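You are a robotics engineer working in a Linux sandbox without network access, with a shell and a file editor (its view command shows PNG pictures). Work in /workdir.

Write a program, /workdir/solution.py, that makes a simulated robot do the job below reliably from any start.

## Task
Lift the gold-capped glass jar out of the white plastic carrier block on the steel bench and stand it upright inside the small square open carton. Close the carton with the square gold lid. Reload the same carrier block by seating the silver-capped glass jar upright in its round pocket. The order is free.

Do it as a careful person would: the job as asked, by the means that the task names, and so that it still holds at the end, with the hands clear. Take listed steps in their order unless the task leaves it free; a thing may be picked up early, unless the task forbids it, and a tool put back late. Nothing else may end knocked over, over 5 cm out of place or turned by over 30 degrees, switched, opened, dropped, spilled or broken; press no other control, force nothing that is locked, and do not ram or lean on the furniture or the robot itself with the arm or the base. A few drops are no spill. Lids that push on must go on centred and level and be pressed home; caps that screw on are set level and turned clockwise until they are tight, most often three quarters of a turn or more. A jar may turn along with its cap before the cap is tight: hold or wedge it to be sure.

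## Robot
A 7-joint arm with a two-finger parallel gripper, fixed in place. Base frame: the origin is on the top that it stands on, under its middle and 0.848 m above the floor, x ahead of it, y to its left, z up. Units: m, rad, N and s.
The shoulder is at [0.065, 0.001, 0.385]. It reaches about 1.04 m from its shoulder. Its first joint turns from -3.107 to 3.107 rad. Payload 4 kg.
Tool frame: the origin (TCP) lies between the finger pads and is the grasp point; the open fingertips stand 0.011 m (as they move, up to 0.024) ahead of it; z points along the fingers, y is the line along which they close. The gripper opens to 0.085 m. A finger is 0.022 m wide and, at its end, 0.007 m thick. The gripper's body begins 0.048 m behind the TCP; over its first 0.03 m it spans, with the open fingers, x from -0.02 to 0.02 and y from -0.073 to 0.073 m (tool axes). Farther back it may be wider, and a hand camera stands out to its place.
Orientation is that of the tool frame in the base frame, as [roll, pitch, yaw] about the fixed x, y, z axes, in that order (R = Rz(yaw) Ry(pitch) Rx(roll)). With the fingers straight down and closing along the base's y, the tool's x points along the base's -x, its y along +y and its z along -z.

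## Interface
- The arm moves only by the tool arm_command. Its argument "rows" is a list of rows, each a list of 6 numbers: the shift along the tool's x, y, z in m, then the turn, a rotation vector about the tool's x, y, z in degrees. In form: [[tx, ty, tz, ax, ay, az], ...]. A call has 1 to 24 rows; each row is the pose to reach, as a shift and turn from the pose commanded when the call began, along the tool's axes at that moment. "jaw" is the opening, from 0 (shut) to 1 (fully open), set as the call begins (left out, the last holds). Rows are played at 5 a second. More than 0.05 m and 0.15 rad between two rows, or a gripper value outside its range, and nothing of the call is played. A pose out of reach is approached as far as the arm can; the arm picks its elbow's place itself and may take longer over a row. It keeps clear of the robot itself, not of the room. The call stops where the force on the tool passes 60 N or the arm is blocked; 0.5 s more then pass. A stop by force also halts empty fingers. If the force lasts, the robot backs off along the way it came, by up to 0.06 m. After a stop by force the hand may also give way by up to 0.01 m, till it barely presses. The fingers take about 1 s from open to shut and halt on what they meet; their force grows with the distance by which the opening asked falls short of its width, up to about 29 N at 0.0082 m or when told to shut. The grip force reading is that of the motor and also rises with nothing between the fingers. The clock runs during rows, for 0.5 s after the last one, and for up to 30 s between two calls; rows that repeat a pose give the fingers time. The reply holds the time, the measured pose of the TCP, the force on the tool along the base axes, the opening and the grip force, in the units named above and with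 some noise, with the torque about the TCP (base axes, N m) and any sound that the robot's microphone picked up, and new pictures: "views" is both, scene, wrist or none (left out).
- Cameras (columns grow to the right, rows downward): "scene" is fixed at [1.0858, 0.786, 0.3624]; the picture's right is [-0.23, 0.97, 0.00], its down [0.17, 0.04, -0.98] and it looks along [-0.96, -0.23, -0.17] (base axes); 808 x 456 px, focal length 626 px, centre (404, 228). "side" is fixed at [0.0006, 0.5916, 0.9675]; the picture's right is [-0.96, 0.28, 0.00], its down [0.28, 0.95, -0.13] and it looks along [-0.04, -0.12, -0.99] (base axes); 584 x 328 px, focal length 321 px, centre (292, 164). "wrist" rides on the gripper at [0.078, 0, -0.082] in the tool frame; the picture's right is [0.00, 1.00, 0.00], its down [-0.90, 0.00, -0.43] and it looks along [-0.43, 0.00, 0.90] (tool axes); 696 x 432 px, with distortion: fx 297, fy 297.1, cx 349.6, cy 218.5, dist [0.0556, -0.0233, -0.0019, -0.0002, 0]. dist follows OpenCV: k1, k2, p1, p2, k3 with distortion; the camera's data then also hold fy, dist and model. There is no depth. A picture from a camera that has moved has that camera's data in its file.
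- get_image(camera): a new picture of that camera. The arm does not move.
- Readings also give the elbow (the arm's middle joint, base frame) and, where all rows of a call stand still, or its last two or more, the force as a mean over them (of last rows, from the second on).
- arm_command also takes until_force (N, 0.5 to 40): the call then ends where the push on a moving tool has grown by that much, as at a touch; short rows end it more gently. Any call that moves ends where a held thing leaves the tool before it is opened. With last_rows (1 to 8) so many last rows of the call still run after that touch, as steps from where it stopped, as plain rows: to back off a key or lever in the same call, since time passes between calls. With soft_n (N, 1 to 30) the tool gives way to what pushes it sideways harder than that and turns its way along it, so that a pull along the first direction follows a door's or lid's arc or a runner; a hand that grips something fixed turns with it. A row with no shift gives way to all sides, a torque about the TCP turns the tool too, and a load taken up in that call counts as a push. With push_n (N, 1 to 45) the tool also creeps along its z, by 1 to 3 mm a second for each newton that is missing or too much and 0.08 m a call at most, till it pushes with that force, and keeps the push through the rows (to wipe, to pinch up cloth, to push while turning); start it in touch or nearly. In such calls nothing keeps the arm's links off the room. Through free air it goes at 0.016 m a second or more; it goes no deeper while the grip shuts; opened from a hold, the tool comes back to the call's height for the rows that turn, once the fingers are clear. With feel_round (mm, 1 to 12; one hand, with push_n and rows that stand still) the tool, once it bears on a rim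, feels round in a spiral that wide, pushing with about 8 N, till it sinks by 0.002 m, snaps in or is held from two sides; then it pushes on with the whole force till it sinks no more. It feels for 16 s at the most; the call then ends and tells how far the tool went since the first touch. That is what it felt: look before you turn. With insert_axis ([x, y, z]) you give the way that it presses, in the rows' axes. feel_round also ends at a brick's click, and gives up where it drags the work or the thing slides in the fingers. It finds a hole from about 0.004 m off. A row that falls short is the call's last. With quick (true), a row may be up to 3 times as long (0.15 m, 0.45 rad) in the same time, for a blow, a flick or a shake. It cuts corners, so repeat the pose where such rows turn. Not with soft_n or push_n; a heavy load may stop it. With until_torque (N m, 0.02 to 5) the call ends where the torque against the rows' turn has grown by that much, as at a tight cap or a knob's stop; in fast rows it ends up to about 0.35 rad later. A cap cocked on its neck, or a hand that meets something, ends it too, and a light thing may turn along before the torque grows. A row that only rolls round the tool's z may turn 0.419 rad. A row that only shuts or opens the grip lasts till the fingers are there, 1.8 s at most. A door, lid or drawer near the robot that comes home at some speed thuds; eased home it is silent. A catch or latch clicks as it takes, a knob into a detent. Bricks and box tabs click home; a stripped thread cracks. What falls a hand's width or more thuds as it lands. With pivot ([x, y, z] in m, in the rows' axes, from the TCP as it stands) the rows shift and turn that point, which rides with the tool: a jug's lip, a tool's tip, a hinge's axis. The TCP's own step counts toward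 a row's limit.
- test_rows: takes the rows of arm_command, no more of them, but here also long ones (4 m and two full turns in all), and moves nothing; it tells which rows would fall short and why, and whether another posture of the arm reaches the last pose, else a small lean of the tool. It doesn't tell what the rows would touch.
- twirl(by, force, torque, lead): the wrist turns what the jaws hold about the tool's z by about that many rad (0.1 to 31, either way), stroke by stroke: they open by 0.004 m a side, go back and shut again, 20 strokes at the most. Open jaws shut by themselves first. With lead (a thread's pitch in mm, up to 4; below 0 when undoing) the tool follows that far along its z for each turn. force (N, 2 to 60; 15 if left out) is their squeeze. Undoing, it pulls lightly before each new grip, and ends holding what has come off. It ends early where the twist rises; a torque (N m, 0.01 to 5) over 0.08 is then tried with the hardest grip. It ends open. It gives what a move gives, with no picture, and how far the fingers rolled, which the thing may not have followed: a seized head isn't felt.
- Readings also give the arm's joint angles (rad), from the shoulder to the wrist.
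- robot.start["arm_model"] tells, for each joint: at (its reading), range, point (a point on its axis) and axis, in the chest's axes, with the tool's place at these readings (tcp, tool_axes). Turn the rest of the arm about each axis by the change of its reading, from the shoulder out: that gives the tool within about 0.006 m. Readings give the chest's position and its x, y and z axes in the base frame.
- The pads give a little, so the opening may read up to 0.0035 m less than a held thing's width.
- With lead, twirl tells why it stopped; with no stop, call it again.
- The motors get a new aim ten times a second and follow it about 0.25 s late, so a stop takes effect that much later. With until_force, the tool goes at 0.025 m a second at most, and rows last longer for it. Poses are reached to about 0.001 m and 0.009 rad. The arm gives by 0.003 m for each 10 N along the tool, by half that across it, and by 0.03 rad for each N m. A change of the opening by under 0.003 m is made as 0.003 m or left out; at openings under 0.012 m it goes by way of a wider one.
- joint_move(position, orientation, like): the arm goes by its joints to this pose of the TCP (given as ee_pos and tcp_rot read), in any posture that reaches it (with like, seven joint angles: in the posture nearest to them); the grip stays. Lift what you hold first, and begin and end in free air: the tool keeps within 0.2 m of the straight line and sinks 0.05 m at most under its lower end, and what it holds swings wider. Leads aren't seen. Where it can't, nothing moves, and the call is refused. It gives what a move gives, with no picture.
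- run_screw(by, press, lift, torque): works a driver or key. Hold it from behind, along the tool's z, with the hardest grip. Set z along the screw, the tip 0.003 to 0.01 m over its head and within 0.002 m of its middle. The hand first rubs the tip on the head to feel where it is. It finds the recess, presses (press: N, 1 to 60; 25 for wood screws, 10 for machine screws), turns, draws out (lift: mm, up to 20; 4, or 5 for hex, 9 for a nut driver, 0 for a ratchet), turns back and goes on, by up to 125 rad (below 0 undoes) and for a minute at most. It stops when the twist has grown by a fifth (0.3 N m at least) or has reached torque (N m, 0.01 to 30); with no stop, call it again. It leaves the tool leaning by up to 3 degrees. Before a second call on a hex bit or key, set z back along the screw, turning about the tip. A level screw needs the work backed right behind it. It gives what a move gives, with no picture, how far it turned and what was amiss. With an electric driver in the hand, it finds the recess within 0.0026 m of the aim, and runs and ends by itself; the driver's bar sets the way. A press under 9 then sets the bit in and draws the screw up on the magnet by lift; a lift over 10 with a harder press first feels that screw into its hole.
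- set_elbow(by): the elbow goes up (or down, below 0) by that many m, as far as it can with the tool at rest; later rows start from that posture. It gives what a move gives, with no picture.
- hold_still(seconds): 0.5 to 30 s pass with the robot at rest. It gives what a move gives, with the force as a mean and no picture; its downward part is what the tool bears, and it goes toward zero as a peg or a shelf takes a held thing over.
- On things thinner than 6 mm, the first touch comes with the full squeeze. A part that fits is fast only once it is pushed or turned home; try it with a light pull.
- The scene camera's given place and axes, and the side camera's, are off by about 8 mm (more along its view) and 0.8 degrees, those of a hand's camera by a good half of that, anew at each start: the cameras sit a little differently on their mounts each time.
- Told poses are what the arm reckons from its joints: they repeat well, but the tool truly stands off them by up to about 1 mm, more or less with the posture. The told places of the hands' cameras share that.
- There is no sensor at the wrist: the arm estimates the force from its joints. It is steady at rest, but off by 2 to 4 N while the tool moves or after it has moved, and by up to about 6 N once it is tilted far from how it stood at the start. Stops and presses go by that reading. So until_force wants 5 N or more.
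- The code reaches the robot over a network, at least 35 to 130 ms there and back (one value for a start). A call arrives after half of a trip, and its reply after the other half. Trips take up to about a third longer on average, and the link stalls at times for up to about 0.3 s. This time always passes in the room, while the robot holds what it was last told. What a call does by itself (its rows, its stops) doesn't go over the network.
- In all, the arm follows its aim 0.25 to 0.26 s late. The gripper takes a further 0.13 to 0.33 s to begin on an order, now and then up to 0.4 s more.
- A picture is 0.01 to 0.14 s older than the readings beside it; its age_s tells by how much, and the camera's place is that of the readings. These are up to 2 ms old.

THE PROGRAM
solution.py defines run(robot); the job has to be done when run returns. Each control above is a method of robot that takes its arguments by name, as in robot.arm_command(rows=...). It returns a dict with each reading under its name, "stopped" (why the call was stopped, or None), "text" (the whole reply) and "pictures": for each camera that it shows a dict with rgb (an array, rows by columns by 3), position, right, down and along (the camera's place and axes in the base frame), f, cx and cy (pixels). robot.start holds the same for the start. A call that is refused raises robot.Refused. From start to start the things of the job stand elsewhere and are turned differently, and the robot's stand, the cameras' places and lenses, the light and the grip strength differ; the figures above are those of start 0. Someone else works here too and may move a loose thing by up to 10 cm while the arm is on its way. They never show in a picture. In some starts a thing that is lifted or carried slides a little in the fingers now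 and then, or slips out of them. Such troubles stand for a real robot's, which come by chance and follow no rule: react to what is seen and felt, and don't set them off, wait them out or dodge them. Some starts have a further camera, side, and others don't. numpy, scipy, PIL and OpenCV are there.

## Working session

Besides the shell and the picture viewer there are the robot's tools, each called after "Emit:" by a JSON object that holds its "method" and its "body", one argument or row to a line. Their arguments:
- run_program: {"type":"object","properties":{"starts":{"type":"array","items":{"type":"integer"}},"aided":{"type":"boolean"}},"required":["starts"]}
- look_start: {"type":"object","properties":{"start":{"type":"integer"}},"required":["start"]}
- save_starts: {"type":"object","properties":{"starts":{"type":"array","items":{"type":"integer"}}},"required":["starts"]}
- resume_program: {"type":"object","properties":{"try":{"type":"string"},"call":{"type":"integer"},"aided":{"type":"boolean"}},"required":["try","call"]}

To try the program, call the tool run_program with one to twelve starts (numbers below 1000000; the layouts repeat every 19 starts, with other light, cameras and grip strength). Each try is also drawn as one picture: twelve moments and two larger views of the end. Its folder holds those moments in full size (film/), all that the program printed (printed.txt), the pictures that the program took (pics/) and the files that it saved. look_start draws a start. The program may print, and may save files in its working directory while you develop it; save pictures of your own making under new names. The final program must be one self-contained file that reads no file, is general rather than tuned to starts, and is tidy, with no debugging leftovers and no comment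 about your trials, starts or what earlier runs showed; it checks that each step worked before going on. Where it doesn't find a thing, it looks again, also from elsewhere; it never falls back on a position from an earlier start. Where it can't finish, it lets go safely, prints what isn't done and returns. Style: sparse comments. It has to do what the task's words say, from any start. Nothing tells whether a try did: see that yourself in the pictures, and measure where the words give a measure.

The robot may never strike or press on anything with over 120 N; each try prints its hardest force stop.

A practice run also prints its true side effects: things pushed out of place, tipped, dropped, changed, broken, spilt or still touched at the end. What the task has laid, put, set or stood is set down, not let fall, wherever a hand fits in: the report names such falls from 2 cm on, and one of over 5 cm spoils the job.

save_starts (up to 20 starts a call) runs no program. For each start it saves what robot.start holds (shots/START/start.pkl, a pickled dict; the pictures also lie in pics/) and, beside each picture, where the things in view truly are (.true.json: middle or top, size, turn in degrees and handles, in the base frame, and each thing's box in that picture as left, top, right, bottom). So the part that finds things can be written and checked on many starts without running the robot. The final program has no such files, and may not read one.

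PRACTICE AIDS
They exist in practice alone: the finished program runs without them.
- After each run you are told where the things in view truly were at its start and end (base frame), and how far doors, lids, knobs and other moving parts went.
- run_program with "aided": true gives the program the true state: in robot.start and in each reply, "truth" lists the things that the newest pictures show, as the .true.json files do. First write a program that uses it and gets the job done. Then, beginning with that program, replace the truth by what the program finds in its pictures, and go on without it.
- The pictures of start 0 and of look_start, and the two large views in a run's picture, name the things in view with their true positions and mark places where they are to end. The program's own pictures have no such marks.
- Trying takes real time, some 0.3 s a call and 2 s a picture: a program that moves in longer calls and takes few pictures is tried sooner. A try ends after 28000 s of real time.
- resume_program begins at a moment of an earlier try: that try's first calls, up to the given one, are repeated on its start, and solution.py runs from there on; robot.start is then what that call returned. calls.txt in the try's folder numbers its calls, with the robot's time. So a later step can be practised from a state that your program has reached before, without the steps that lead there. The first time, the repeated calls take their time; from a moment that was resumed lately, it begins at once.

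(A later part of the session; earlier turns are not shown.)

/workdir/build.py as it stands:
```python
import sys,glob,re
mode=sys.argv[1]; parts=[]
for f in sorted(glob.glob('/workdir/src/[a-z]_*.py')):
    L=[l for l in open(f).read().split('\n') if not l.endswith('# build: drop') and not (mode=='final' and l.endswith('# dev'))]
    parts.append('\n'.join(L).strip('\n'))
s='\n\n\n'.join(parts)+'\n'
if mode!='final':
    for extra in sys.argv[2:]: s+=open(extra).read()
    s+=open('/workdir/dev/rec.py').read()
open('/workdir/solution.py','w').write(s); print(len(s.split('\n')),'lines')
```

Emit:
{"method": "run_program", "body": {
  "starts": [423,424,425,426,427,428]
}}

```text
start 423: the program ran to its end; ended at 256 s after 175 calls; force stops 0; side effects: none; picture: runs/048_start423/film.png
truly, at the start (base frame, m): gold-capped cream jar middle [0.025, 0.5, 0.083], turned -90.0 degrees; gift box top [-0.018, 0.762, 0.003], turned 155.0 degrees; carton lid middle [0.209, 0.721, 0.008], turned -112.0 degrees; jar carton middle [-0.018, 0.762, 0.027], turned 155.0 degrees; silver-capped cream jar middle [0.21, 0.54, 0.021], turned -90.0 degrees; puck top [0.025, 0.5, 0.062], turned -90.0 degrees; jar cap middle [0.025, 0.5, 0.1], turned -90.0 degrees; jar puck middle [0.025, 0.5, 0.044], turned -90.0 degrees
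truly, at the end (base frame, m): gift box top [-0.018, 0.762, 0.003], turned 155.0 degrees; carton lid middle [-0.019, 0.763, 0.05], turned -115.0 degrees; jar carton middle [-0.018, 0.762, 0.027], turned 155.0 degrees; puck top [0.022, 0.502, 0.062], turned -90.0 degrees; jar cap middle [-0.019, 0.763, 0.042], turned -84.0 degrees; jar cap middle [0.022, 0.502, 0.1], turned -80.0 degrees; jar puck middle [0.022, 0.502, 0.044], turned -90.0 degrees
truly, parts that move: press lever turns from 0 (shut) to 90 (open) degrees: -0 at the start, -0 to -0 on the way, -0 at the end; press ram slides from 0 (shut) to 56 (open) mm: -0 at the start, -0 to -0 on the way, -0 at the end; check scale tare button slides from 0 (shut) to 2 (open) mm: -0 at the start, -0 to -0 on the way, -0 at the end; outfeed start button slides from 0 (shut) to 3 (open) mm: -0 at the start, -0 to -0 on the way, -0 at the end; capper button slides from 0 (shut) to 3 (open) mm: -0 at the start, -0 to -0 on the way, -0 at the end; outfeed stop button slides from 0 (shut) to 3 (open) mm: -0 at the start, -0 to -0 on the way, -0 at the end; counter reset button slides from 0 (shut) to 3 (open) mm: -0 at the start, -0 to -0 on the way, -0 at the end

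start 424: the program ran to its end; ended at 280 s after 182 calls; force stops 0; side effects: none; picture: runs/048_start424/film.png
truly, at the start (base frame, m): gift box top [0.07, 0.79, 0.003], turned -176.0 degrees; carton lid middle [0.23, 0.881, 0.008], turned -133.0 degrees; jar carton middle [0.07, 0.79, 0.027], turned -176.0 degrees; silver-capped cream jar middle [0.21, 0.54, 0.021], turned -90.0 degrees; puck top [0.025, 0.5, 0.062], turned -90.0 degrees; jar cap middle [0.21, 0.54, 0.038], turned -90.0 degrees; press lever middle [0.455, 0.322, 0.302], turned to -0.0 degrees (shut 0.0, open 90.0); press ram middle [0.46, 0.36, 0.185], slid to -0.0 (shut 0.0, open 0.056); jar cap middle [0.025, 0.5, 0.1], turned -90.0 degrees; inner plug middle [0.364, 0.543, 0.007], turned -90.0 degrees; check scale middle [0.265, 0.345, 0.009], turned -90.0 degrees; inner plug middle [0.364, 0.607, 0.007], turned -90.0 degrees; jar cap middle [0.435, 0.543, 0.015], turned -90.0 degrees; check scale tare button middle [0.179, 0.29, 0.019], slid to -0.0 (shut 0.0, open 0.002); jar puck middle [0.025, 0.5, 0.044], turned -90.0 degrees; jar cap middle [0.435, 0.607, 0.015], turned -90.0 degrees
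truly, at the end (base frame, m): gift box top [0.07, 0.79, 0.003], turned -176.0 degrees; carton lid middle [0.069, 0.79, 0.05], turned -86.0 degrees; jar carton middle [0.07, 0.79, 0.027], turned -176.0 degrees; puck top [0.025, 0.501, 0.062], turned -90.0 degrees; jar cap middle [0.072, 0.79, 0.042], turned -96.0 degrees; jar cap middle [0.025, 0.501, 0.1], turned -70.0 degrees; jar puck middle [0.025, 0.501, 0.044], turned -90.0 degrees; inner plug middle [0.364, 0.736, 0.007], turned -90.0 degrees; inner plug middle [0.364, 0.672, 0.007], turned -90.0 degrees; inner plug middle [0.364, 0.607, 0.007], turned -90.0 degrees; packing tray middle [0.4, 0.885, 0.015], turned 0.0 degrees; jar cap middle [0.435, 0.736, 0.015], turned -90.0 degrees; closure tray middle [0.4, 0.64, 0.006], turned -90.0 degrees; packing drawer middle [0.052, 0.52, -0.11], slid to 0.0 (shut 0.0, open 0.34); jar cap middle [0.435, 0.672, 0.015], turned -90.0 degrees
truly, parts that move: press lever turns from 0 (shut) to 90 (open) degrees: -0 at the start, -0 to -0 on the way, -0 at the end; press ram slides from 0 (shut) to 56 (open) mm: -0 at the start, -0 to -0 on the way, -0 at the end; check scale tare button slides from 0 (shut) to 2 (open) mm: -0 at the start, -0 to -0 on the way, -0 at the end; packing drawer slides from 0 (shut) to 340 (open) mm: 0 at the start, 0 to 0 on the way, 0 at the end; seals drawer slides from 0 (shut) to 340 (open) mm: 0 at the start, 0 to 0 on the way, 0 at the end; outfeed start button slides from 0 (shut) to 3 (open) mm: -0 at the start, -0 to -0 on the way, -0 at the end; capper button slides from 0 (shut) to 3 (open) mm: -0 at the start, -0 to -0 on the way, -0 at the end; outfeed stop button slides from 0 (shut) to 3 (open) mm: -0 at the start, -0 to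 -0 on the way, -0 at the end

start 425: the program ran to its end; ended at 271 s after 178 calls; force stops 0; side effects: none; picture: runs/048_start425/film.png
truly, at the start (base frame, m): gold-capped cream jar middle [0.025, 0.45, 0.083], turned -90.0 degrees; gift box top [0.041, 0.582, 0.003], turned -74.0 degrees; carton lid middle [0.147, 0.715, 0.008], turned 57.0 degrees; jar carton middle [0.041, 0.582, 0.027], turned -74.0 degrees; silver-capped cream jar middle [0.21, 0.49, 0.021], turned -90.0 degrees; puck top [0.025, 0.45, 0.062], turned -90.0 degrees; jar cap middle [0.025, 0.45, 0.1], turned -90.0 degrees; jar puck middle [0.025, 0.45, 0.044], turned -90.0 degrees; jar cap middle [0.21, 0.49, 0.038], turned -90.0 degrees; check scale tare button middle [0.179, 0.24, 0.019], slid to -0.0 (shut 0.0, open 0.002); check scale middle [0.265, 0.295, 0.009], turned -90.0 degrees; press lever middle [0.455, 0.272, 0.302], turned to -0.0 degrees (shut 0.0, open 90.0)
truly, at the end (base frame, m): gift box top [-0.02, 0.651, 0.003], turned -79.0 degrees; carton lid middle [-0.021, 0.651, 0.05], turned 101.0 degrees; jar carton middle [-0.02, 0.651, 0.027], turned -79.0 degrees; silver-capped cream jar middle [0.024, 0.451, 0.083], turned -70.0 degrees; puck top [0.024, 0.45, 0.062], turned -90.0 degrees; jar cap middle [-0.02, 0.652, 0.042], turned -80.0 degrees; jar cap middle [0.024, 0.451, 0.1], turned -70.0 degrees; jar puck middle [0.024, 0.45, 0.044], turned -90.0 degrees; packing drawer middle [0.052, 0.47, -0.11], slid to 0.0 (shut 0.0, open 0.34)
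truly, parts that move: check scale tare button slides from 0 (shut) to 2 (open) mm: -0 at the start, -0 to -0 on the way, -0 at the end; press lever turns from 0 (shut) to 90 (open) degrees: -0 at the start, -0 to -0 on the way, -0 at the end; packing drawer slides from 0 (shut) to 340 (open) mm: 0 at the start, 0 to 0 on the way, 0 at the end; outfeed start button slides from 0 (shut) to 3 (open) mm: -0 at the start, -0 to -0 on the way, -0 at the end; capper button slides from 0 (shut) to 3 (open) mm: -0 at the start, -0 to -0 on the way, -0 at the end; outfeed stop button slides from 0 (shut) to 3 (open) mm: -0 at the start, -0 to -0 on the way, -0 at the end; press ram slides from 0 (shut) to 56 (open) mm: -0 at the start, -0 to -0 on the way, -0 at the end

start 426: the program ran to its end; ended at 281 s after 181 calls; force stops 0; side effects: none; picture: runs/048_start426/film.png
truly, at the start (base frame, m): gold-capped cream jar middle [0.025, 0.55, 0.083], turned -90.0 degrees; gift box top [0.04, 0.872, 0.003], turned 63.0 degrees; carton lid middle [0.19, 0.883, 0.008], turned 22.0 degrees; jar carton middle [0.04, 0.872, 0.027], turned 63.0 degrees; silver-capped cream jar middle [0.21, 0.59, 0.021], turned -90.0 degrees; puck top [0.025, 0.55, 0.062], turned -90.0 degrees; jar cap middle [0.025, 0.55, 0.1], turned -90.0 degrees; jar puck middle [0.025, 0.55, 0.044], turned -90.0 degrees
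truly, at the end (base frame, m): gift box top [0.042, 0.873, 0.003], turned 63.0 degrees; carton lid middle [0.042, 0.873, 0.05], turned -27.0 degrees; jar carton middle [0.042, 0.873, 0.027], turned 63.0 degrees; silver-capped cream jar middle [0.025, 0.55, 0.083], turned -80.0 degrees; puck top [0.026, 0.55, 0.062], turned -90.0 degrees; jar cap middle [0.041, 0.872, 0.042], turned -87.0 degrees; jar cap middle [0.025, 0.55, 0.1], turned -80.0 degrees; jar puck middle [0.026, 0.55, 0.044], turned -90.0 degrees; inner plug middle [0.364, 0.786, 0.007], turned -90.0 degrees; inner plug middle [0.364, 0.722, 0.007], turned -90.0 degrees; packing tray middle [0.4, 0.935, 0.015], turned 0.0 degrees
truly, parts that move: press lever turns from 0 (shut) to 90 (open) degrees: -0 at the start, -0 to -0 on the way, -0 at the end; press ram slides from 0 (shut) to 56 (open) mm: -0 at the start, -0 to -0 on the way, -0 at the end; packing drawer slides from 0 (shut) to 340 (open) mm: 0 at the start, 0 to 0 on the way, 0 at the end; check scale tare button slides from 0 (shut) to 2 (open) mm: -0 at the start, -0 to -0 on the way, -0 at the end; outfeed start button slides from 0 (shut) to 3 (open) mm: -0 at the start, -0 to -0 on the way, -0 at the end; capper button slides from 0 (shut) to 3 (open) mm: -0 at the start, -0 to -0 on the way, -0 at the end; outfeed stop button slides from 0 (shut) to 3 (open) mm: -0 at the start, -0 to -0 on the way, -0 at the end; counter reset button slides from 0 (shut) to 3 (open) mm: -0 at the start, -0 to -0 on the way, -0 at the end

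start 427: the program ran to its end; ended at 262 s after 178 calls; force stops 0; side effects: none; picture: runs/048_start427/film.png
truly, at the start (base frame, m): gold-capped cream jar middle [0.025, 0.5, 0.083], turned -90.0 degrees; gift box top [0.059, 0.755, 0.003], turned -139.0 degrees; carton lid middle [0.198, 0.747, 0.008], turned 145.0 degrees; jar carton middle [0.059, 0.755, 0.027], turned -139.0 degrees; silver-capped cream jar middle [0.21, 0.54, 0.021], turned -90.0 degrees; puck top [0.025, 0.5, 0.062], turned -90.0 degrees; jar cap middle [0.025, 0.5, 0.1], turned -90.0 degrees; jar puck middle [0.025, 0.5, 0.044], turned -90.0 degrees; check scale tare button middle [0.179, 0.29, 0.019], slid to -0.0 (shut 0.0, open 0.002)
truly, at the end (base frame, m): gift box top [0.059, 0.755, 0.003], turned -139.0 degrees; carton lid middle [0.059, 0.756, 0.05], turned -139.0 degrees; jar carton middle [0.059, 0.755, 0.027], turned -139.0 degrees; puck top [0.024, 0.5, 0.062], turned -90.0 degrees; jar cap middle [0.058, 0.757, 0.042], turned -89.0 degrees; jar cap middle [0.024, 0.5, 0.1], turned -70.0 degrees; jar puck middle [0.024, 0.5, 0.044], turned -90.0 degrees; inner plug middle [0.364, 0.736, 0.007], turned -90.0 degrees; inner plug middle [0.364, 0.672, 0.007], turned -90.0 degrees; inner plug middle [0.364, 0.607, 0.007], turned -90.0 degrees; closure tray middle [0.4, 0.64, 0.006], turned -90.0 degrees; packing tray middle [0.4, 0.885, 0.015], turned 0.0 degrees; jar cap middle [0.435, 0.736, 0.015], turned -90.0 degrees; inner plug middle [0.364, 0.543, 0.007], turned -90.0 degrees
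truly, parts that move: check scale tare button slides from 0 (shut) to 2 (open) mm: -0 at the start, -0 to -0 on the way, -0 at the end; press lever turns from 0 (shut) to 90 (open) degrees: -0 at the start, -0 to -0 on the way, -0 at the end; press ram slides from 0 (shut) to 56 (open) mm: -0 at the start, -0 to -0 on the way, -0 at the end; outfeed start button slides from 0 (shut) to 3 (open) mm: -0 at the start, -0 to -0 on the way, -0 at the end; capper button slides from 0 (shut) to 3 (open) mm: -0 at the start, -0 to -0 on the way, -0 at the end; outfeed stop button slides from 0 (shut) to 3 (open) mm: -0 at the start, -0 to -0 on the way, -0 at the end; counter reset button slides from 0 (shut) to 3 (open) mm: -0 at the start, -0 to -0 on the way, -0 at the end

start 428: the program ran to its end; ended at 502 s after 302 calls; force stops 0; side effects: none; picture: runs/048_start428/film.png
truly, at the start (base frame, m): gold-capped cream jar middle [0.025, 0.5, 0.083], turned -90.0 degrees; gift box top [-0.008, 0.623, 0.003], turned -79.0 degrees; carton lid middle [0.21, 0.643, 0.008], turned -173.0 degrees; jar carton middle [-0.008, 0.623, 0.027], turned -79.0 degrees; silver-capped cream jar middle [0.21, 0.54, 0.021], turned -90.0 degrees; puck top [0.025, 0.5, 0.062], turned -90.0 degrees; jar cap middle [0.025, 0.5, 0.1], turned -90.0 degrees; jar puck middle [0.025, 0.5, 0.044], turned -90.0 degrees
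truly, at the end (base frame, m): gift box top [-0.008, 0.623, 0.003], turned -79.0 degrees; carton lid middle [-0.008, 0.623, 0.05], turned -169.0 degrees; jar carton middle [-0.008, 0.623, 0.027], turned -79.0 degrees; silver-capped cream jar middle [0.025, 0.5, 0.083], turned -51.0 degrees; puck top [0.025, 0.5, 0.062], turned -90.0 degrees; jar cap middle [0.025, 0.5, 0.1], turned -51.0 degrees; jar cap middle [-0.009, 0.624, 0.042], turned -79.0 degrees; jar puck middle [0.025, 0.5, 0.044], turned -90.0 degrees; packing drawer middle [0.052, 0.52, -0.11], slid to 0.0 (shut 0.0, open 0.34); inner plug middle [0.364, 0.607, 0.007], turned -90.0 degrees; check scale tare button middle [0.179, 0.29, 0.019], slid to -0.0 (shut 0.0, open 0.002); inner plug middle [0.364, 0.672, 0.007], turned -90.0 degrees
truly, parts that move: press lever turns from 0 (shut) to 90 (open) degrees: -0 at the start, -0 to -0 on the way, -0 at the end; press ram slides from 0 (shut) to 56 (open) mm: -0 at the start, -0 to -0 on the way, -0 at the end; packing drawer slides from 0 (shut) to 340 (open) mm: 0 at the start, 0 to 0 on the way, 0 at the end; check scale tare button slides from 0 (shut) to 2 (open) mm: -0 at the start, -0 to -0 on the way, -0 at the end; outfeed start button slides from 0 (shut) to 3 (open) mm: -0 at the start, -0 to -0 on the way, -0 at the end; gripper lift switch turns from 0 (shut) to 90 (open) degrees: 0 at the start, 0 to 0 on the way, 0 at the end
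```

```bash
cd /workdir && for r in runs/047_* runs/048_*; do echo $r; grep -E "SETBACK|left the|examine|right|rest|drag|turned|confirm.*False| in [^0]|Traceback" $r/log.txt | cut -c1-140; done; grep -vE "play|follow|jaw|travel" runs/048_start428/log.txt | sed -n 25,90p | cut -c1-160
```

```text
runs/047_start417
150 turned [-44.  20.] [ 0.9695 -0.0388  0.054 ]
runs/047_start418
runs/047_start419
runs/047_start420
runs/047_start421
runs/047_start422
 65   STOP stopped in row 4: the held thing left the tool; the commanded pose is now the measured one [ 0.5486 -0.0257  0.1607] [-0.5, 0.6, 
 65 SETBACK it slipped out of the fingers
107 examine gold-capped jar [ 0.55   -0.0259  0.15  ] 0.51 True [ 0.5498 -0.0339  0.1189] 6.0
runs/048_start423
111   STOP stopped in row 7: the force on the tool changed by as much as was asked; the commanded pose now lies on the ro [0.0228 0.5001 0.1
runs/048_start424
114   STOP stopped in row 7: the force on the tool changed by as much as was asked; the commanded pose now lies on the ro [0.0248 0.4992 0.1
runs/048_start425
runs/048_start426
runs/048_start427
runs/048_start428
103   STOP the held thing left the tool; the commanded pose is now the measured one [0.1095 0.5155 0.1867] [-0.3, 1.3, 0.2] 
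103 SETBACK it slipped out of the fingers
149 examine silver-capped jar [0.2094 0.5352 0.03  ] 0.63 False [0.2203 0.5294 0.0287] 86.0
150 right silver-capped jar 4.13 [0.1999 0.534  0.0342] [-0.4347  0.0883 -0.8962] [-0.2178 -0.976   0.0095] [-0.0068  0.     -0.0205] 0.056
159 rest 2.69 [0.1784 0.5057 0.049 ] 0.0
217 examine silver-capped jar [0.1784 0.5057 0.049 ] 0.86 False [0.1771 0.5047 0.0481] 2.0
 79 held gold-capped jar 0.87 [-0.8366  0.0101 -0.4525] 0.1
 79 above 0.75 0.22
 79 spot carton 0.13 [([0.0093, 0.6029], 0.78, 0.28, 0.1), ([0.0116, 0.603], 0.77, 0.28, 0.1)]
 79 in 0 [-0.     -0.0003  0.0156] 0.3
 87 spot gold-capped jar 0.012 [([-0.0091, 0.6224], 0.96, 1.0, 3.0)]
 87 spot carton 0.012 [([-0.0084, 0.6221], 0.99, 1.0, -0.5)]
 87 confirm gold-capped jar True 0.0028
 88 plan silver-capped jar 0.0 0.0 [ 0.  0. -1.]
 92 spot silver-capped jar 0.012 [([0.2092, 0.5389], 0.9, 1.0, -0.3)]
 94 spot silver-capped jar 0.012 [([0.2099, 0.5391], 0.93, 1.0, -0.3)]
 98 spot silver-capped jar 0.012 [([0.2095, 0.5388], 0.95, 1.0, 0.1)]
100 spot silver-capped jar 0.012 [([0.2096, 0.5388], 0.94, 0.71, -0.3)]
100 gripped [-0.2962  0.0125  4.3012] [ -7.429    2.6354 -18.0245  -4.6994   0.5941   0.2059]
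100 held silver-capped jar 0.93 [-0.2653  0.0474 -0.2483] 0.1
103   STOP the held thing left the tool; the commanded pose is now the measured one [0.1095 0.5155 0.1867] [-0.3, 1.3, 0.2] 
103 SETBACK it slipped out of the fingers
121 novel [[0.209, 0.535, 0.03], [-0.003, 0.479, 0.03]]
149   locate [(0.63, 1.2, [0.22, 0.529, 0.029], 86), (0.6, 3.6, [0.2, 0.534, 0.025], 94), (0.59, 3.4, [0.2, 0.534, 0.025], 94)]
149 examine silver-capped jar [0.2094 0.5352 0.03  ] 0.63 False [0.2203 0.5294 0.0287] 86.0
150 right silver-capped jar 4.13 [0.1999 0.534  0.0342] [-0.4347  0.0883 -0.8962] [-0.2178 -0.976   0.0095] [-0.0068  0.     -0.0205] 0.056
155   there 0.54
159 rest 2.69 [0.1784 0.5057 0.049 ] 0.0
192 novel [[0.178, 0.506, 0.049], [0.158, 0.506, 0.03], [-0.006, 0.478, 0.03], [0.002, 0.618, 0.03]]
217   seat carrier block 0.24 12.0
217   locate [(0.86, 0.5, [0.177, 0.505, 0.048], 2), (0.85, 1.8, [0.177, 0.504, 0.026], 178), (0.85, 1.7, [0.177, 0.504, 0.026], 179)]
217 examine silver-capped jar [0.1784 0.5057 0.049 ] 0.86 False [0.1771 0.5047 0.0481] 2.0
218 plan silver-capped jar 0.0 0.0 [ 0.  0. -1.]
222 spot silver-capped jar 0.012 [([0.1769, 0.504], 0.9, 1.0, 0.1)]
224 spot silver-capped jar 0.012 [([0.177, 0.5042], 0.94, 1.0, -0.4)]
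228 spot silver-capped jar 0.012 [([0.1771, 0.5037], 0.94, 1.0, 0.1)]
230 spot silver-capped jar 0.012 [([0.1772, 0.5036], 0.89, 0.68, 0.0), ([0.1767, 0.4898], -0.05, 0.82, 0.2)]
230 gripped [-0.6372  0.339   3.9999] [ -7.5018   2.7443 -17.9213  -4.8475   0.5782   0.1986]
230 held silver-capped jar 0.86 [-0.1658  0.0342 -0.1205] 0.0
236 held silver-capped jar 0.89 [-0.8026 -0.1563 -0.3438] -0.1
236 spot carrier block 0.012 [([0.0244, 0.4992], 0.95, 1.0, 1.8), ([0.028, 0.4993], 0.48, 1.0, 2.1)]
238 held silver-capped jar 0.88 [-0.7746 -0.0841 -0.2721] 0.3
238 above 0.9 0.58
242 held silver-capped jar 0.9 [-0.4537 -0.1893 -0.3032] -0.3
242 above 0.87 0.45
242 in 0 [ 0.0006 -0.0003 -0.    ] 0.0
250 spot silver-capped jar 0.012 [([0.025, 0.4991], 0.95, 1.0, -1.1)]
250 spot carrier block 0.012 [([0.0249, 0.499], 0.97, 1.0, 0.9)]
250 confirm silver-capped jar True -0.0011
251 plan lid 0.06 0.0 [ 0.  0. -1.]
257 spot lid 0.012 [([0.2101, 0.6412], 0.98, 1.0, 1.5)]
259 spot lid 0.012 [([0.21, 0.641], 0.97, 1.0, 1.6), ([0.21, 0.641], 0.97, 1.0, 1.6)]
263 spot lid 0.012 [([0.2101, 0.6408], 0.96, 0.83, 1.3), ([0.2099, 0.6432], 0.66, 0.83, 1.2)]
267   squeeze [1.6, 1.4, 1.2]
268 spot lid 0.012 [([0.21, 0.6408], 0.96, 0.79, 0.9), ([0.2098, 0.6428], 0.7, 0.77, 0.9)]
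268 gripped [-0.0723 -0.2355  0.9004] [ -8.6801   2.3591 -17.9233  -4.6769   0.2437   0.5394]
268 held lid 0.96 [ 0.8094 -0.0413  0.6546] -0.5
274 held lid 0.88 [-0.0235  0.083   0.1609] -0.4
274 spot carton 0.012 [([-0.0086, 0.6217], 0.99, 1.0, -0.0)]
276 held lid 0.93 [ 0.0708  0.4614 -0.0388] -0.1
276 above 0.0 0.0
276 spot carton 0.13 [([-0.0267, 0.6961], 0.32, 0.64, -0.8), ([-0.0323, 0.6949], 0.3, 0.63, -0.3)]
280 held lid 0.94 [-0.4701  0.6096  0.3417] -1.1
280 above 0.0 0.0
280 spot carton 0.13 [([0.0186, 0.6069], 0.82, 0.29, -0.1), ([0.0188, 0.6069], 0.83, 0.28, -0.1)]
280 in 0 [-0.      0.0001 -0.    ] 0.1
290 spot lid 0.012 [([-0.0081, 0.6225], 0.98, 1.0, 0.8)]
297 pressed 0.0578 [-0.9, -0.8, 9.7]
301 spot lid 0.012 [([-0.0083, 0.6214], 0.97, 1.0, 1.6)]
301 confirm lid True 0.0015
```

View /workdir/runs/048_start428/film.png

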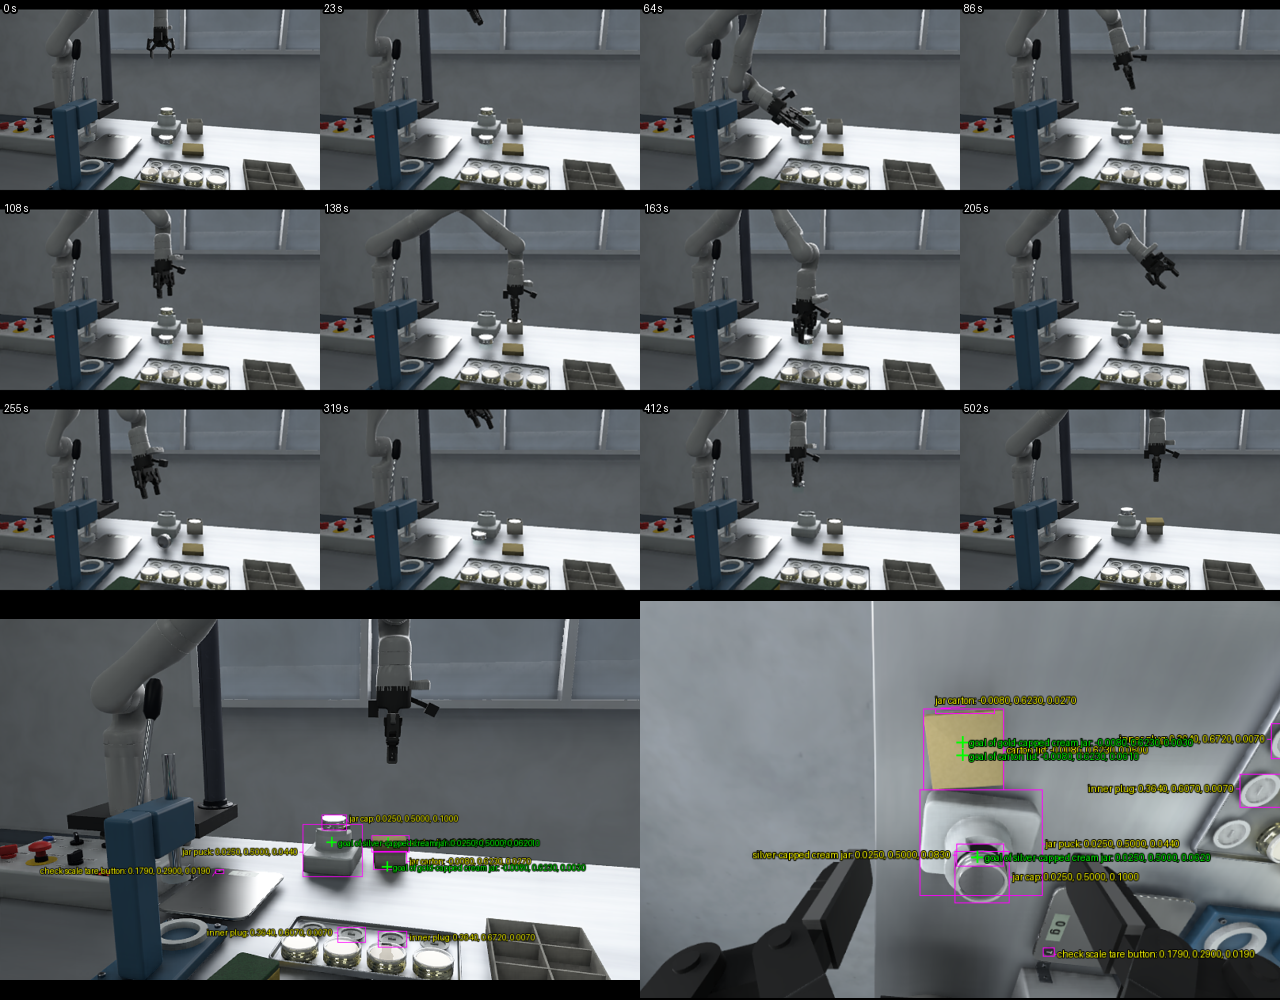

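```bash
cd /workdir && python3 build.py final && cp solution.py final_v1.py && awk 'length>120' solution.py | wc -l; grep -nE "note\(|# dev|open\(|pickle|truth|import |print\(" solution.py; grep -nE "^\s*#|  # " solution.py; python3 -m pyflakes solution.py 2>&1 | head; python3 - <<'E'
import ast,re
src=open('/workdir/solution.py').read()
t=ast.parse(src)
names=[n.name for n in ast.walk(t) if isinstance(n,(ast.FunctionDef,ast.ClassDef))]
for n in t.body:
    if isinstance(n,ast.Assign):
        names+=[x.id for tg in n.targets for x in ast.walk(tg) if isinstance(x,ast.Name)]
print('unused:',[n for n in names if len(re.findall(r'\b'+n+r'\b',src))<2])
E
```

```text
1597 lines
0
2:import cv2
3:import numpy as np
4:from scipy import fft, ndimage
5:from scipy.optimize import least_squares
6:from scipy.spatial.transform import Rotation
1596:        print(f'Not done: the {thing.name} is not confirmed in its place at the {target.name}.')
12:# The robot's own mast and base plate, as blocks for clearance().
15:# Joints 2 to 7 with the hand above the shoulder, and with it well above the bench.
25:# ---------------------------------------------------------------- geometry
161:# ---------------------------------------------------------------- edge models
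215:# ---------------------------------------------------------------- pictures
477:# ---------------------------------------------------------------- things in any pose
584:# ---------------------------------------------------------------- the arm
762:            # The force reading drifts in motion, so a touch has to last or to recur at the same place.
785:# ---------------------------------------------------------------- what stands where
1131:            # Other things' edges can pass for part of a jar.
1182:# ---------------------------------------------------------------- the job
1244:            # Edge first, the lid is held near that edge, or it would jam between the fingers' links.
1280:        # The gold jar is held high, since the fingers do not fit into the carton.
1491:        # The open fingers pass the carton 15 degrees off square, and touch it at 24.
python3.13: No module named pyflakes
unused: ['__matmul__', '__getitem__']
```

```bash
cd /workdir && python3 - <<'E'
import ast
t=ast.parse(open('/workdir/solution.py').read())
for f in ast.walk(t):
    if isinstance(f,ast.FunctionDef):
        st={n.id for n in ast.walk(f) if isinstance(n,ast.Name) and isinstance(n.ctx,ast.Store)}|{a.arg for a in f.args.args}
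        ld={n.id for n in ast.walk(f) if isinstance(n,ast.Name) and isinstance(n.ctx,ast.Load)}
        u=st-ld-{'_','self'}
        if u: print(f.name,u)
E
md5sum solution.py
```

```text
7cbe0fe351aaca4faa0a95d3c46424f3  solution.py
```

Emit:
{"method": "run_program", "body": {
  "starts": [5001,5002,5003,5004,5005,5006]
}}

```text
start 5001: the program ran to its end; ended at 271 s after 178 calls; force stops 0; side effects: none; picture: runs/049_start5001/film.png
truly, at the start (base frame, m): gold-capped cream jar middle [0.55, -0.025, 0.083], turned 180.0 degrees; gift box top [0.833, 0.026, 0.003], turned 46.0 degrees; carton lid middle [0.969, -0.142, 0.008], turned 80.0 degrees; jar carton middle [0.833, 0.026, 0.027], turned 46.0 degrees; silver-capped cream jar middle [0.59, -0.21, 0.021], turned 180.0 degrees; puck top [0.55, -0.025, 0.062], turned 180.0 degrees; jar cap middle [0.55, -0.025, 0.1], turned 180.0 degrees; jar puck middle [0.55, -0.025, 0.044], turned 180.0 degrees; check scale tare button middle [0.34, -0.179, 0.019], slid to -0.0 (shut 0.0, open 0.002); jar cap middle [0.59, -0.21, 0.038], turned 180.0 degrees; outfeed start button middle [0.23, -0.205, 0.068], slid to -0.0 (shut 0.0, open 0.003)
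truly, at the end (base frame, m): gift box top [0.833, 0.025, 0.003], turned 46.0 degrees; carton lid middle [0.833, 0.024, 0.05], turned 136.0 degrees; jar carton middle [0.833, 0.025, 0.027], turned 46.0 degrees; silver-capped cream jar middle [0.55, -0.025, 0.083], turned -160.0 degrees; puck top [0.55, -0.025, 0.062], turned 180.0 degrees; jar cap middle [0.834, 0.026, 0.042], turned -174.0 degrees; jar cap middle [0.55, -0.025, 0.1], turned -160.0 degrees; jar puck middle [0.55, -0.025, 0.044], turned 180.0 degrees
truly, parts that move: check scale tare button slides from 0 (shut) to 2 (open) mm: -0 at the start, -0 to -0 on the way, -0 at the end; outfeed start button slides from 0 (shut) to 3 (open) mm: -0 at the start, -0 to -0 on the way, -0 at the end; press lever turns from 0 (shut) to 90 (open) degrees: -0 at the start, -0 to -0 on the way, -0 at the end; seals drawer slides from 0 (shut) to 340 (open) mm: 0 at the start, 0 to 0 on the way, 0 at the end; packing drawer slides from 0 (shut) to 340 (open) mm: 0 at the start, 0 to 0 on the way, 0 at the end; capper button slides from 0 (shut) to 3 (open) mm: -0 at the start, -0 to -0 on the way, -0 at the end; outfeed stop button slides from 0 (shut) to 3 (open) mm: -0 at the start, -0 to -0 on the way, -0 at the end; press ram slides from 0 (shut) to 56 (open) mm: -0 at the start, -0 to -0 on the way, -0 at the end

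start 5002: the program ran to its end; ended at 279 s after 182 calls; force stops 0; side effects: none; picture: runs/049_start5002/film.png
truly, at the start (base frame, m): gold-capped cream jar middle [0.025, 0.5, 0.083], turned -90.0 degrees; gift box top [-0.018, 0.762, 0.003], turned 155.0 degrees; carton lid middle [0.209, 0.721, 0.008], turned -112.0 degrees; jar carton middle [-0.018, 0.762, 0.027], turned 155.0 degrees; silver-capped cream jar middle [0.21, 0.54, 0.021], turned -90.0 degrees; puck top [0.025, 0.5, 0.062], turned -90.0 degrees; jar cap middle [0.025, 0.5, 0.1], turned -90.0 degrees; jar puck middle [0.025, 0.5, 0.044], turned -90.0 degrees
truly, at the end (base frame, m): gift box top [-0.018, 0.762, 0.003], turned 155.0 degrees; carton lid middle [-0.018, 0.761, 0.05], turned -115.0 degrees; jar carton middle [-0.018, 0.762, 0.027], turned 155.0 degrees; puck top [0.025, 0.501, 0.062], turned -90.0 degrees; jar cap middle [-0.018, 0.763, 0.042], turned -85.0 degrees; jar cap middle [0.025, 0.501, 0.1], turned -71.0 degrees; jar puck middle [0.025, 0.501, 0.044], turned -90.0 degrees
truly, parts that move: press lever turns from 0 (shut) to 90 (open) degrees: -0 at the start, -0 to -0 on the way, -0 at the end; press ram slides from 0 (shut) to 56 (open) mm: -0 at the start, -0 to -0 on the way, -0 at the end; check scale tare button slides from 0 (shut) to 2 (open) mm: -0 at the start, -0 to -0 on the way, -0 at the end; outfeed start button slides from 0 (shut) to 3 (open) mm: -0 at the start, -0 to -0 on the way, -0 at the end; capper button slides from 0 (shut) to 3 (open) mm: -0 at the start, -0 to -0 on the way, -0 at the end; outfeed stop button slides from 0 (shut) to 3 (open) mm: -0 at the start, -0 to -0 on the way, -0 at the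 end; counter reset button slides from 0 (shut) to 3 (open) mm: -0 at the start, -0 to -0 on the way, -0 at the end

start 5003: the program ran to its end; ended at 274 s after 178 calls; force stops 0; side effects: none; picture: runs/049_start5003/film.png
truly, at the start (base frame, m): gold-capped cream jar middle [0.025, 0.5, 0.083], turned -90.0 degrees; gift box top [0.07, 0.79, 0.003], turned -176.0 degrees; carton lid middle [0.23, 0.881, 0.008], turned -133.0 degrees; jar carton middle [0.07, 0.79, 0.027], turned -176.0 degrees; silver-capped cream jar middle [0.21, 0.54, 0.021], turned -90.0 degrees; puck top [0.025, 0.5, 0.062], turned -90.0 degrees; jar cap middle [0.025, 0.5, 0.1], turned -90.0 degrees; jar puck middle [0.025, 0.5, 0.044], turned -90.0 degrees
truly, at the end (base frame, m): gift box top [0.07, 0.791, 0.003], turned -176.0 degrees; carton lid middle [0.07, 0.791, 0.05], turned -85.0 degrees; jar carton middle [0.07, 0.791, 0.027], turned -176.0 degrees; puck top [0.026, 0.5, 0.062], turned -90.0 degrees; jar cap middle [0.07, 0.791, 0.042], turned -86.0 degrees; jar cap middle [0.026, 0.5, 0.1], turned -70.0 degrees; jar puck middle [0.026, 0.5, 0.044], turned -90.0 degrees; inner plug middle [0.364, 0.736, 0.007], turned -90.0 degrees; inner plug middle [0.364, 0.672, 0.007], turned -90.0 degrees; inner plug middle [0.364, 0.607, 0.007], turned -90.0 degrees; packing tray middle [0.4, 0.885, 0.015], turned 0.0 degrees; jar cap middle [0.435, 0.736, 0.015], turned -90.0 degrees; closure tray middle [0.4, 0.64, 0.006], turned -90.0 degrees; jar cap middle [0.435, 0.672, 0.015], turned -90.0 degrees; packing drawer middle [0.052, 0.52, -0.11], slid to 0.0 (shut 0.0, open 0.34)
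truly, parts that move: press lever turns from 0 (shut) to 90 (open) degrees: -0 at the start, -0 to -0 on the way, -0 at the end; press ram slides from 0 (shut) to 56 (open) mm: -0 at the start, -0 to -0 on the way, -0 at the end; packing drawer slides from 0 (shut) to 340 (open) mm: 0 at the start, 0 to 0 on the way, 0 at the end; check scale tare button slides from 0 (shut) to 2 (open) mm: -0 at the start, -0 to -0 on the way, -0 at the end; outfeed start button slides from 0 (shut) to 3 (open) mm: -0 at the start, -0 to -0 on the way, -0 at the end; capper button slides from 0 (shut) to 3 (open) mm: -0 at the start, -0 to -0 on the way, -0 at the end; outfeed stop button slides from 0 (shut) to 3 (open) mm: -0 at the start, -0 to -0 on the way, -0 at the end; counter reset button slides from 0 (shut) to 3 (open) mm: -0 at the start, -0 to -0 on the way, -0 at the end

start 5004: the program ran to its end; ended at 452 s after 290 calls; force stops 0; side effects: none; picture: runs/049_start5004/film.png
truly, at the start (base frame, m): gold-capped cream jar middle [0.025, 0.45, 0.083], turned -90.0 degrees; gift box top [0.041, 0.582, 0.003], turned -74.0 degrees; carton lid middle [0.147, 0.715, 0.008], turned 57.0 degrees; jar carton middle [0.041, 0.582, 0.027], turned -74.0 degrees; silver-capped cream jar middle [0.21, 0.49, 0.021], turned -90.0 degrees; puck top [0.025, 0.45, 0.062], turned -90.0 degrees; jar cap middle [0.025, 0.45, 0.1], turned -90.0 degrees; jar puck middle [0.025, 0.45, 0.044], turned -90.0 degrees
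truly, at the end (base frame, m): gift box top [0.041, 0.582, 0.003], turned -74.0 degrees; carton lid middle [0.041, 0.582, 0.05], turned 106.0 degrees; jar carton middle [0.041, 0.582, 0.027], turned -74.0 degrees; silver-capped cream jar middle [0.023, 0.462, 0.083], turned -76.0 degrees; puck top [0.022, 0.462, 0.062], turned -90.0 degrees; jar cap middle [0.023, 0.462, 0.1], turned -76.0 degrees; jar cap middle [0.041, 0.582, 0.042], turned -83.0 degrees; jar puck middle [0.022, 0.462, 0.044], turned -90.0 degrees; packing drawer middle [0.052, 0.47, -0.11], slid to 0.0 (shut 0.0, open 0.34); inner plug middle [0.364, 0.557, 0.007], turned -90.0 degrees; inner plug middle [0.364, 0.622, 0.007], turned -90.0 degrees; inner plug middle [0.364, 0.493, 0.007], turned -90.0 degrees; inner plug middle [0.364, 0.686, 0.007], turned -90.0 degrees; closure tray middle [0.4, 0.59, 0.006], turned -90.0 degrees; check scale tare button middle [0.179, 0.24, 0.019], slid to -0.0 (shut 0.0, open 0.002); check scale middle [0.265, 0.295, 0.009], turned -90.0 degrees
truly, parts that move: packing drawer slides from 0 (shut) to 340 (open) mm: 0 at the start, 0 to 0 on the way, 0 at the end; check scale tare button slides from 0 (shut) to 2 (open) mm: -0 at the start, -0 to -0 on the way, -0 at the end; outfeed start button slides from 0 (shut) to 3 (open) mm: -0 at the start, -0 to -0 on the way, -0 at the end; capper button slides from 0 (shut) to 3 (open) mm: -0 at the start, -0 to -0 on the way, -0 at the end; outfeed stop button slides from 0 (shut) to 3 (open) mm: -0 at the start, -0 to -0 on the way, -0 at the end

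start 5005: the program ran to its end; ended at 286 s after 182 calls; force stops 0; side effects: none; picture: runs/049_start5005/film.png
truly, at the start (base frame, m): gold-capped cream jar middle [0.025, 0.55, 0.083], turned -90.0 degrees; gift box top [0.04, 0.872, 0.003], turned 63.0 degrees; carton lid middle [0.19, 0.883, 0.008], turned 22.0 degrees; jar carton middle [0.04, 0.872, 0.027], turned 63.0 degrees; silver-capped cream jar middle [0.21, 0.59, 0.021], turned -90.0 degrees; puck top [0.025, 0.55, 0.062], turned -90.0 degrees; jar cap middle [0.025, 0.55, 0.1], turned -90.0 degrees; jar puck middle [0.025, 0.55, 0.044], turned -90.0 degrees; check scale tare button middle [0.179, 0.34, 0.019], slid to -0.0 (shut 0.0, open 0.002); outfeed start button middle [0.205, 0.23, 0.068], slid to -0.0 (shut 0.0, open 0.003); jar cap middle [0.21, 0.59, 0.038], turned -90.0 degrees; outfeed stop button middle [0.205, 0.17, 0.068], slid to -0.0 (shut 0.0, open 0.003); packing drawer middle [0.052, 0.57, -0.11], slid to 0.0 (shut 0.0, open 0.34)
truly, at the end (base frame, m): gift box top [0.04, 0.873, 0.003], turned 63.0 degrees; carton lid middle [0.041, 0.873, 0.05], turned -26.0 degrees; jar carton middle [0.04, 0.873, 0.027], turned 63.0 degrees; puck top [0.025, 0.551, 0.062], turned -90.0 degrees; jar cap middle [0.04, 0.875, 0.042], turned -87.0 degrees; jar cap middle [0.025, 0.552, 0.1], turned -80.0 degrees; jar puck middle [0.025, 0.551, 0.044], turned -90.0 degrees; inner plug middle [0.364, 0.786, 0.007], turned -90.0 degrees; inner plug middle [0.364, 0.722, 0.007], turned -90.0 degrees; packing tray middle [0.4, 0.935, 0.015], turned 0.0 degrees
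truly, parts that move: check scale tare button slides from 0 (shut) to 2 (open) mm: -0 at the start, -0 to -0 on the way, -0 at the end; outfeed start button slides from 0 (shut) to 3 (open) mm: -0 at the start, -0 to -0 on the way, -0 at the end; outfeed stop button slides from 0 (shut) to 3 (open) mm: -0 at the start, -0 to -0 on the way, -0 at the end; packing drawer slides from 0 (shut) to 340 (open) mm: 0 at the start, 0 to 0 on the way, 0 at the end; press lever turns from 0 (shut) to 90 (open) degrees: -0 at the start, -0 to -0 on the way, -0 at the end; press ram slides from 0 (shut) to 56 (open) mm: -0 at the start, -0 to -0 on the way, -0 at the end; capper button slides from 0 (shut) to 3 (open) mm: -0 at the start, -0 to -0 on the way, -0 at the end; counter reset button slides from 0 (shut) to 3 (open) mm: -0 at the start, -0 to -0 on the way, -0 at the end

start 5006: the program ran to its end; ended at 745 s after 431 calls; force stops 0; side effects: none; picture: runs/049_start5006/film.png
truly, at the start (base frame, m): gold-capped cream jar middle [0.025, 0.5, 0.083], turned -90.0 degrees; gift box top [0.059, 0.755, 0.003], turned -139.0 degrees; carton lid middle [0.198, 0.747, 0.008], turned 145.0 degrees; jar carton middle [0.059, 0.755, 0.027], turned -139.0 degrees; silver-capped cream jar middle [0.21, 0.54, 0.021], turned -90.0 degrees; puck top [0.025, 0.5, 0.062], turned -90.0 degrees; jar cap middle [0.025, 0.5, 0.1], turned -90.0 degrees; jar cap middle [0.21, 0.54, 0.038], turned -90.0 degrees; jar puck middle [0.025, 0.5, 0.044], turned -90.0 degrees; check scale middle [0.265, 0.345, 0.009], turned -90.0 degrees; press lever middle [0.455, 0.322, 0.302], turned to -0.0 degrees (shut 0.0, open 90.0); press ram middle [0.46, 0.36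, 0.185], slid to -0.0 (shut 0.0, open 0.056); check scale tare button middle [0.179, 0.29, 0.019], slid to -0.0 (shut 0.0, open 0.002); inner plug middle [0.364, 0.543, 0.007], turned -90.0 degrees; inner plug middle [0.364, 0.607, 0.007], turned -90.0 degrees; outfeed start button middle [0.205, 0.18, 0.068], slid to -0.0 (shut 0.0, open 0.003)
truly, at the end (base frame, m): gift box top [0.061, 0.756, 0.003], turned -139.0 degrees; carton lid middle [0.061, 0.756, 0.05], turned -139.0 degrees; jar carton middle [0.061, 0.756, 0.027], turned -139.0 degrees; silver-capped cream jar middle [0.023, 0.499, 0.083], turned -70.0 degrees; puck top [0.023, 0.499, 0.062], turned -90.0 degrees; jar cap middle [0.06, 0.756, 0.042], turned -138.0 degrees; jar cap middle [0.023, 0.499, 0.1], turned -70.0 degrees; jar puck middle [0.023, 0.499, 0.044], turned -90.0 degrees; inner plug middle [0.364, 0.736, 0.007], turned -90.0 degrees; inner plug middle [0.364, 0.672, 0.007], turned -90.0 degrees; inner plug middle [0.364, 0.607, 0.007], turned -90.0 degrees; closure tray middle [0.4, 0.64, 0.006], turned -90.0 degrees; packing tray middle [0.4, 0.885, 0.015], turned 0.0 degrees; inner plug middle [0.364, 0.543, 0.007], turned -90.0 degrees; jar cap middle [0.435, 0.736, 0.015], turned -90.0 degrees; jar cap middle [0.435, 0.672, 0.015], turned -90.0 degrees
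truly, parts that move: press lever turns from 0 (shut) to 90 (open) degrees: -0 at the start, -0 to -0 on the way, -0 at the end; press ram slides from 0 (shut) to 56 (open) mm: -0 at the start, -0 to -0 on the way, -0 at the end; check scale tare button slides from 0 (shut) to 2 (open) mm: -0 at the start, -0 to -0 on the way, -0 at the end; outfeed start button slides from 0 (shut) to 3 (open) mm: -0 at the start, -0 to -0 on the way, -0 at the end; capper button slides from 0 (shut) to 3 (open) mm: -0 at the start, -0 to -0 on the way, -0 at the end; outfeed stop button slides from 0 (shut) to 3 (open) mm: -0 at the start, -0 to -0 on the way, -0 at the end; counter reset button slides from 0 (shut) to 3 (open) mm: -0 at the start, -0 to -0 on the way, -0 at the end
```

```bash
cd /workdir && for s in 5004 5006; do echo == $s; ls runs/049_start$s; cat runs/049_start$s/printed.txt; head -c 600 runs/049_start$s/calls.txt; echo; grep -inE "left|stop|thud|click" runs/049_start$s/calls.txt | cut -c1-220 | head -20; done
```

```text
== 5004
calls.txt
film
film.png
pics
printed.txt
solution.py
1 2.9 s arm_command
2 4.7 s joint_move
3 6.3 s joint_move
4 8.1 s joint_move
5 9.8 s joint_move
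6 11.5 s joint_move
7 13.2 s joint_move
8 14.2 s arm_command
9 16.0 s joint_move
10 17.6 s joint_move
11 19.2 s joint_move
12 20.8 s joint_move
13 22.4 s joint_move
14 24.0 s joint_move
15 25.0 s arm_command
16 26.6 s joint_move
17 28.1 s joint_move
18 29.6 s joint_move
19 31.2 s joint_move
20 32.3 s arm_command
21 54.8 s joint_move
22 56.5 s joint_move
23 58.1 s joint_move
24 59.8 s joint_move
25 61.6 s joint_move
26 63.2 s joint_move
27 64.9 s joint_move
28 66.6 s joint_move
29 67.8 s arm_command

== 5006
calls.txt
film
film.png
pics
printed.txt
solution.py
1 3.5 s arm_command
2 5.3 s joint_move
3 6.9 s joint_move
4 8.6 s joint_move
5 10.2 s joint_move
6 11.8 s joint_move
7 13.5 s joint_move
8 15.1 s joint_move
9 16.7 s joint_move
10 18.5 s arm_command
11 19.5 s arm_command
12 21.2 s joint_move
13 22.7 s joint_move
14 24.3 s joint_move
15 25.9 s joint_move
16 27.5 s joint_move
17 29.0 s joint_move
18 29.9 s arm_command
19 31.6 s joint_move
20 33.1 s joint_move
21 34.6 s joint_move
22 36.1 s joint_move
23 37.0 s arm_command
24 59.8 s joint_move
25 61.4 s joint_move
26 63.0 s joint_move
27 64.7 s joint_move
28 66.5 s joint_move
29 68.1 s joint_move
```

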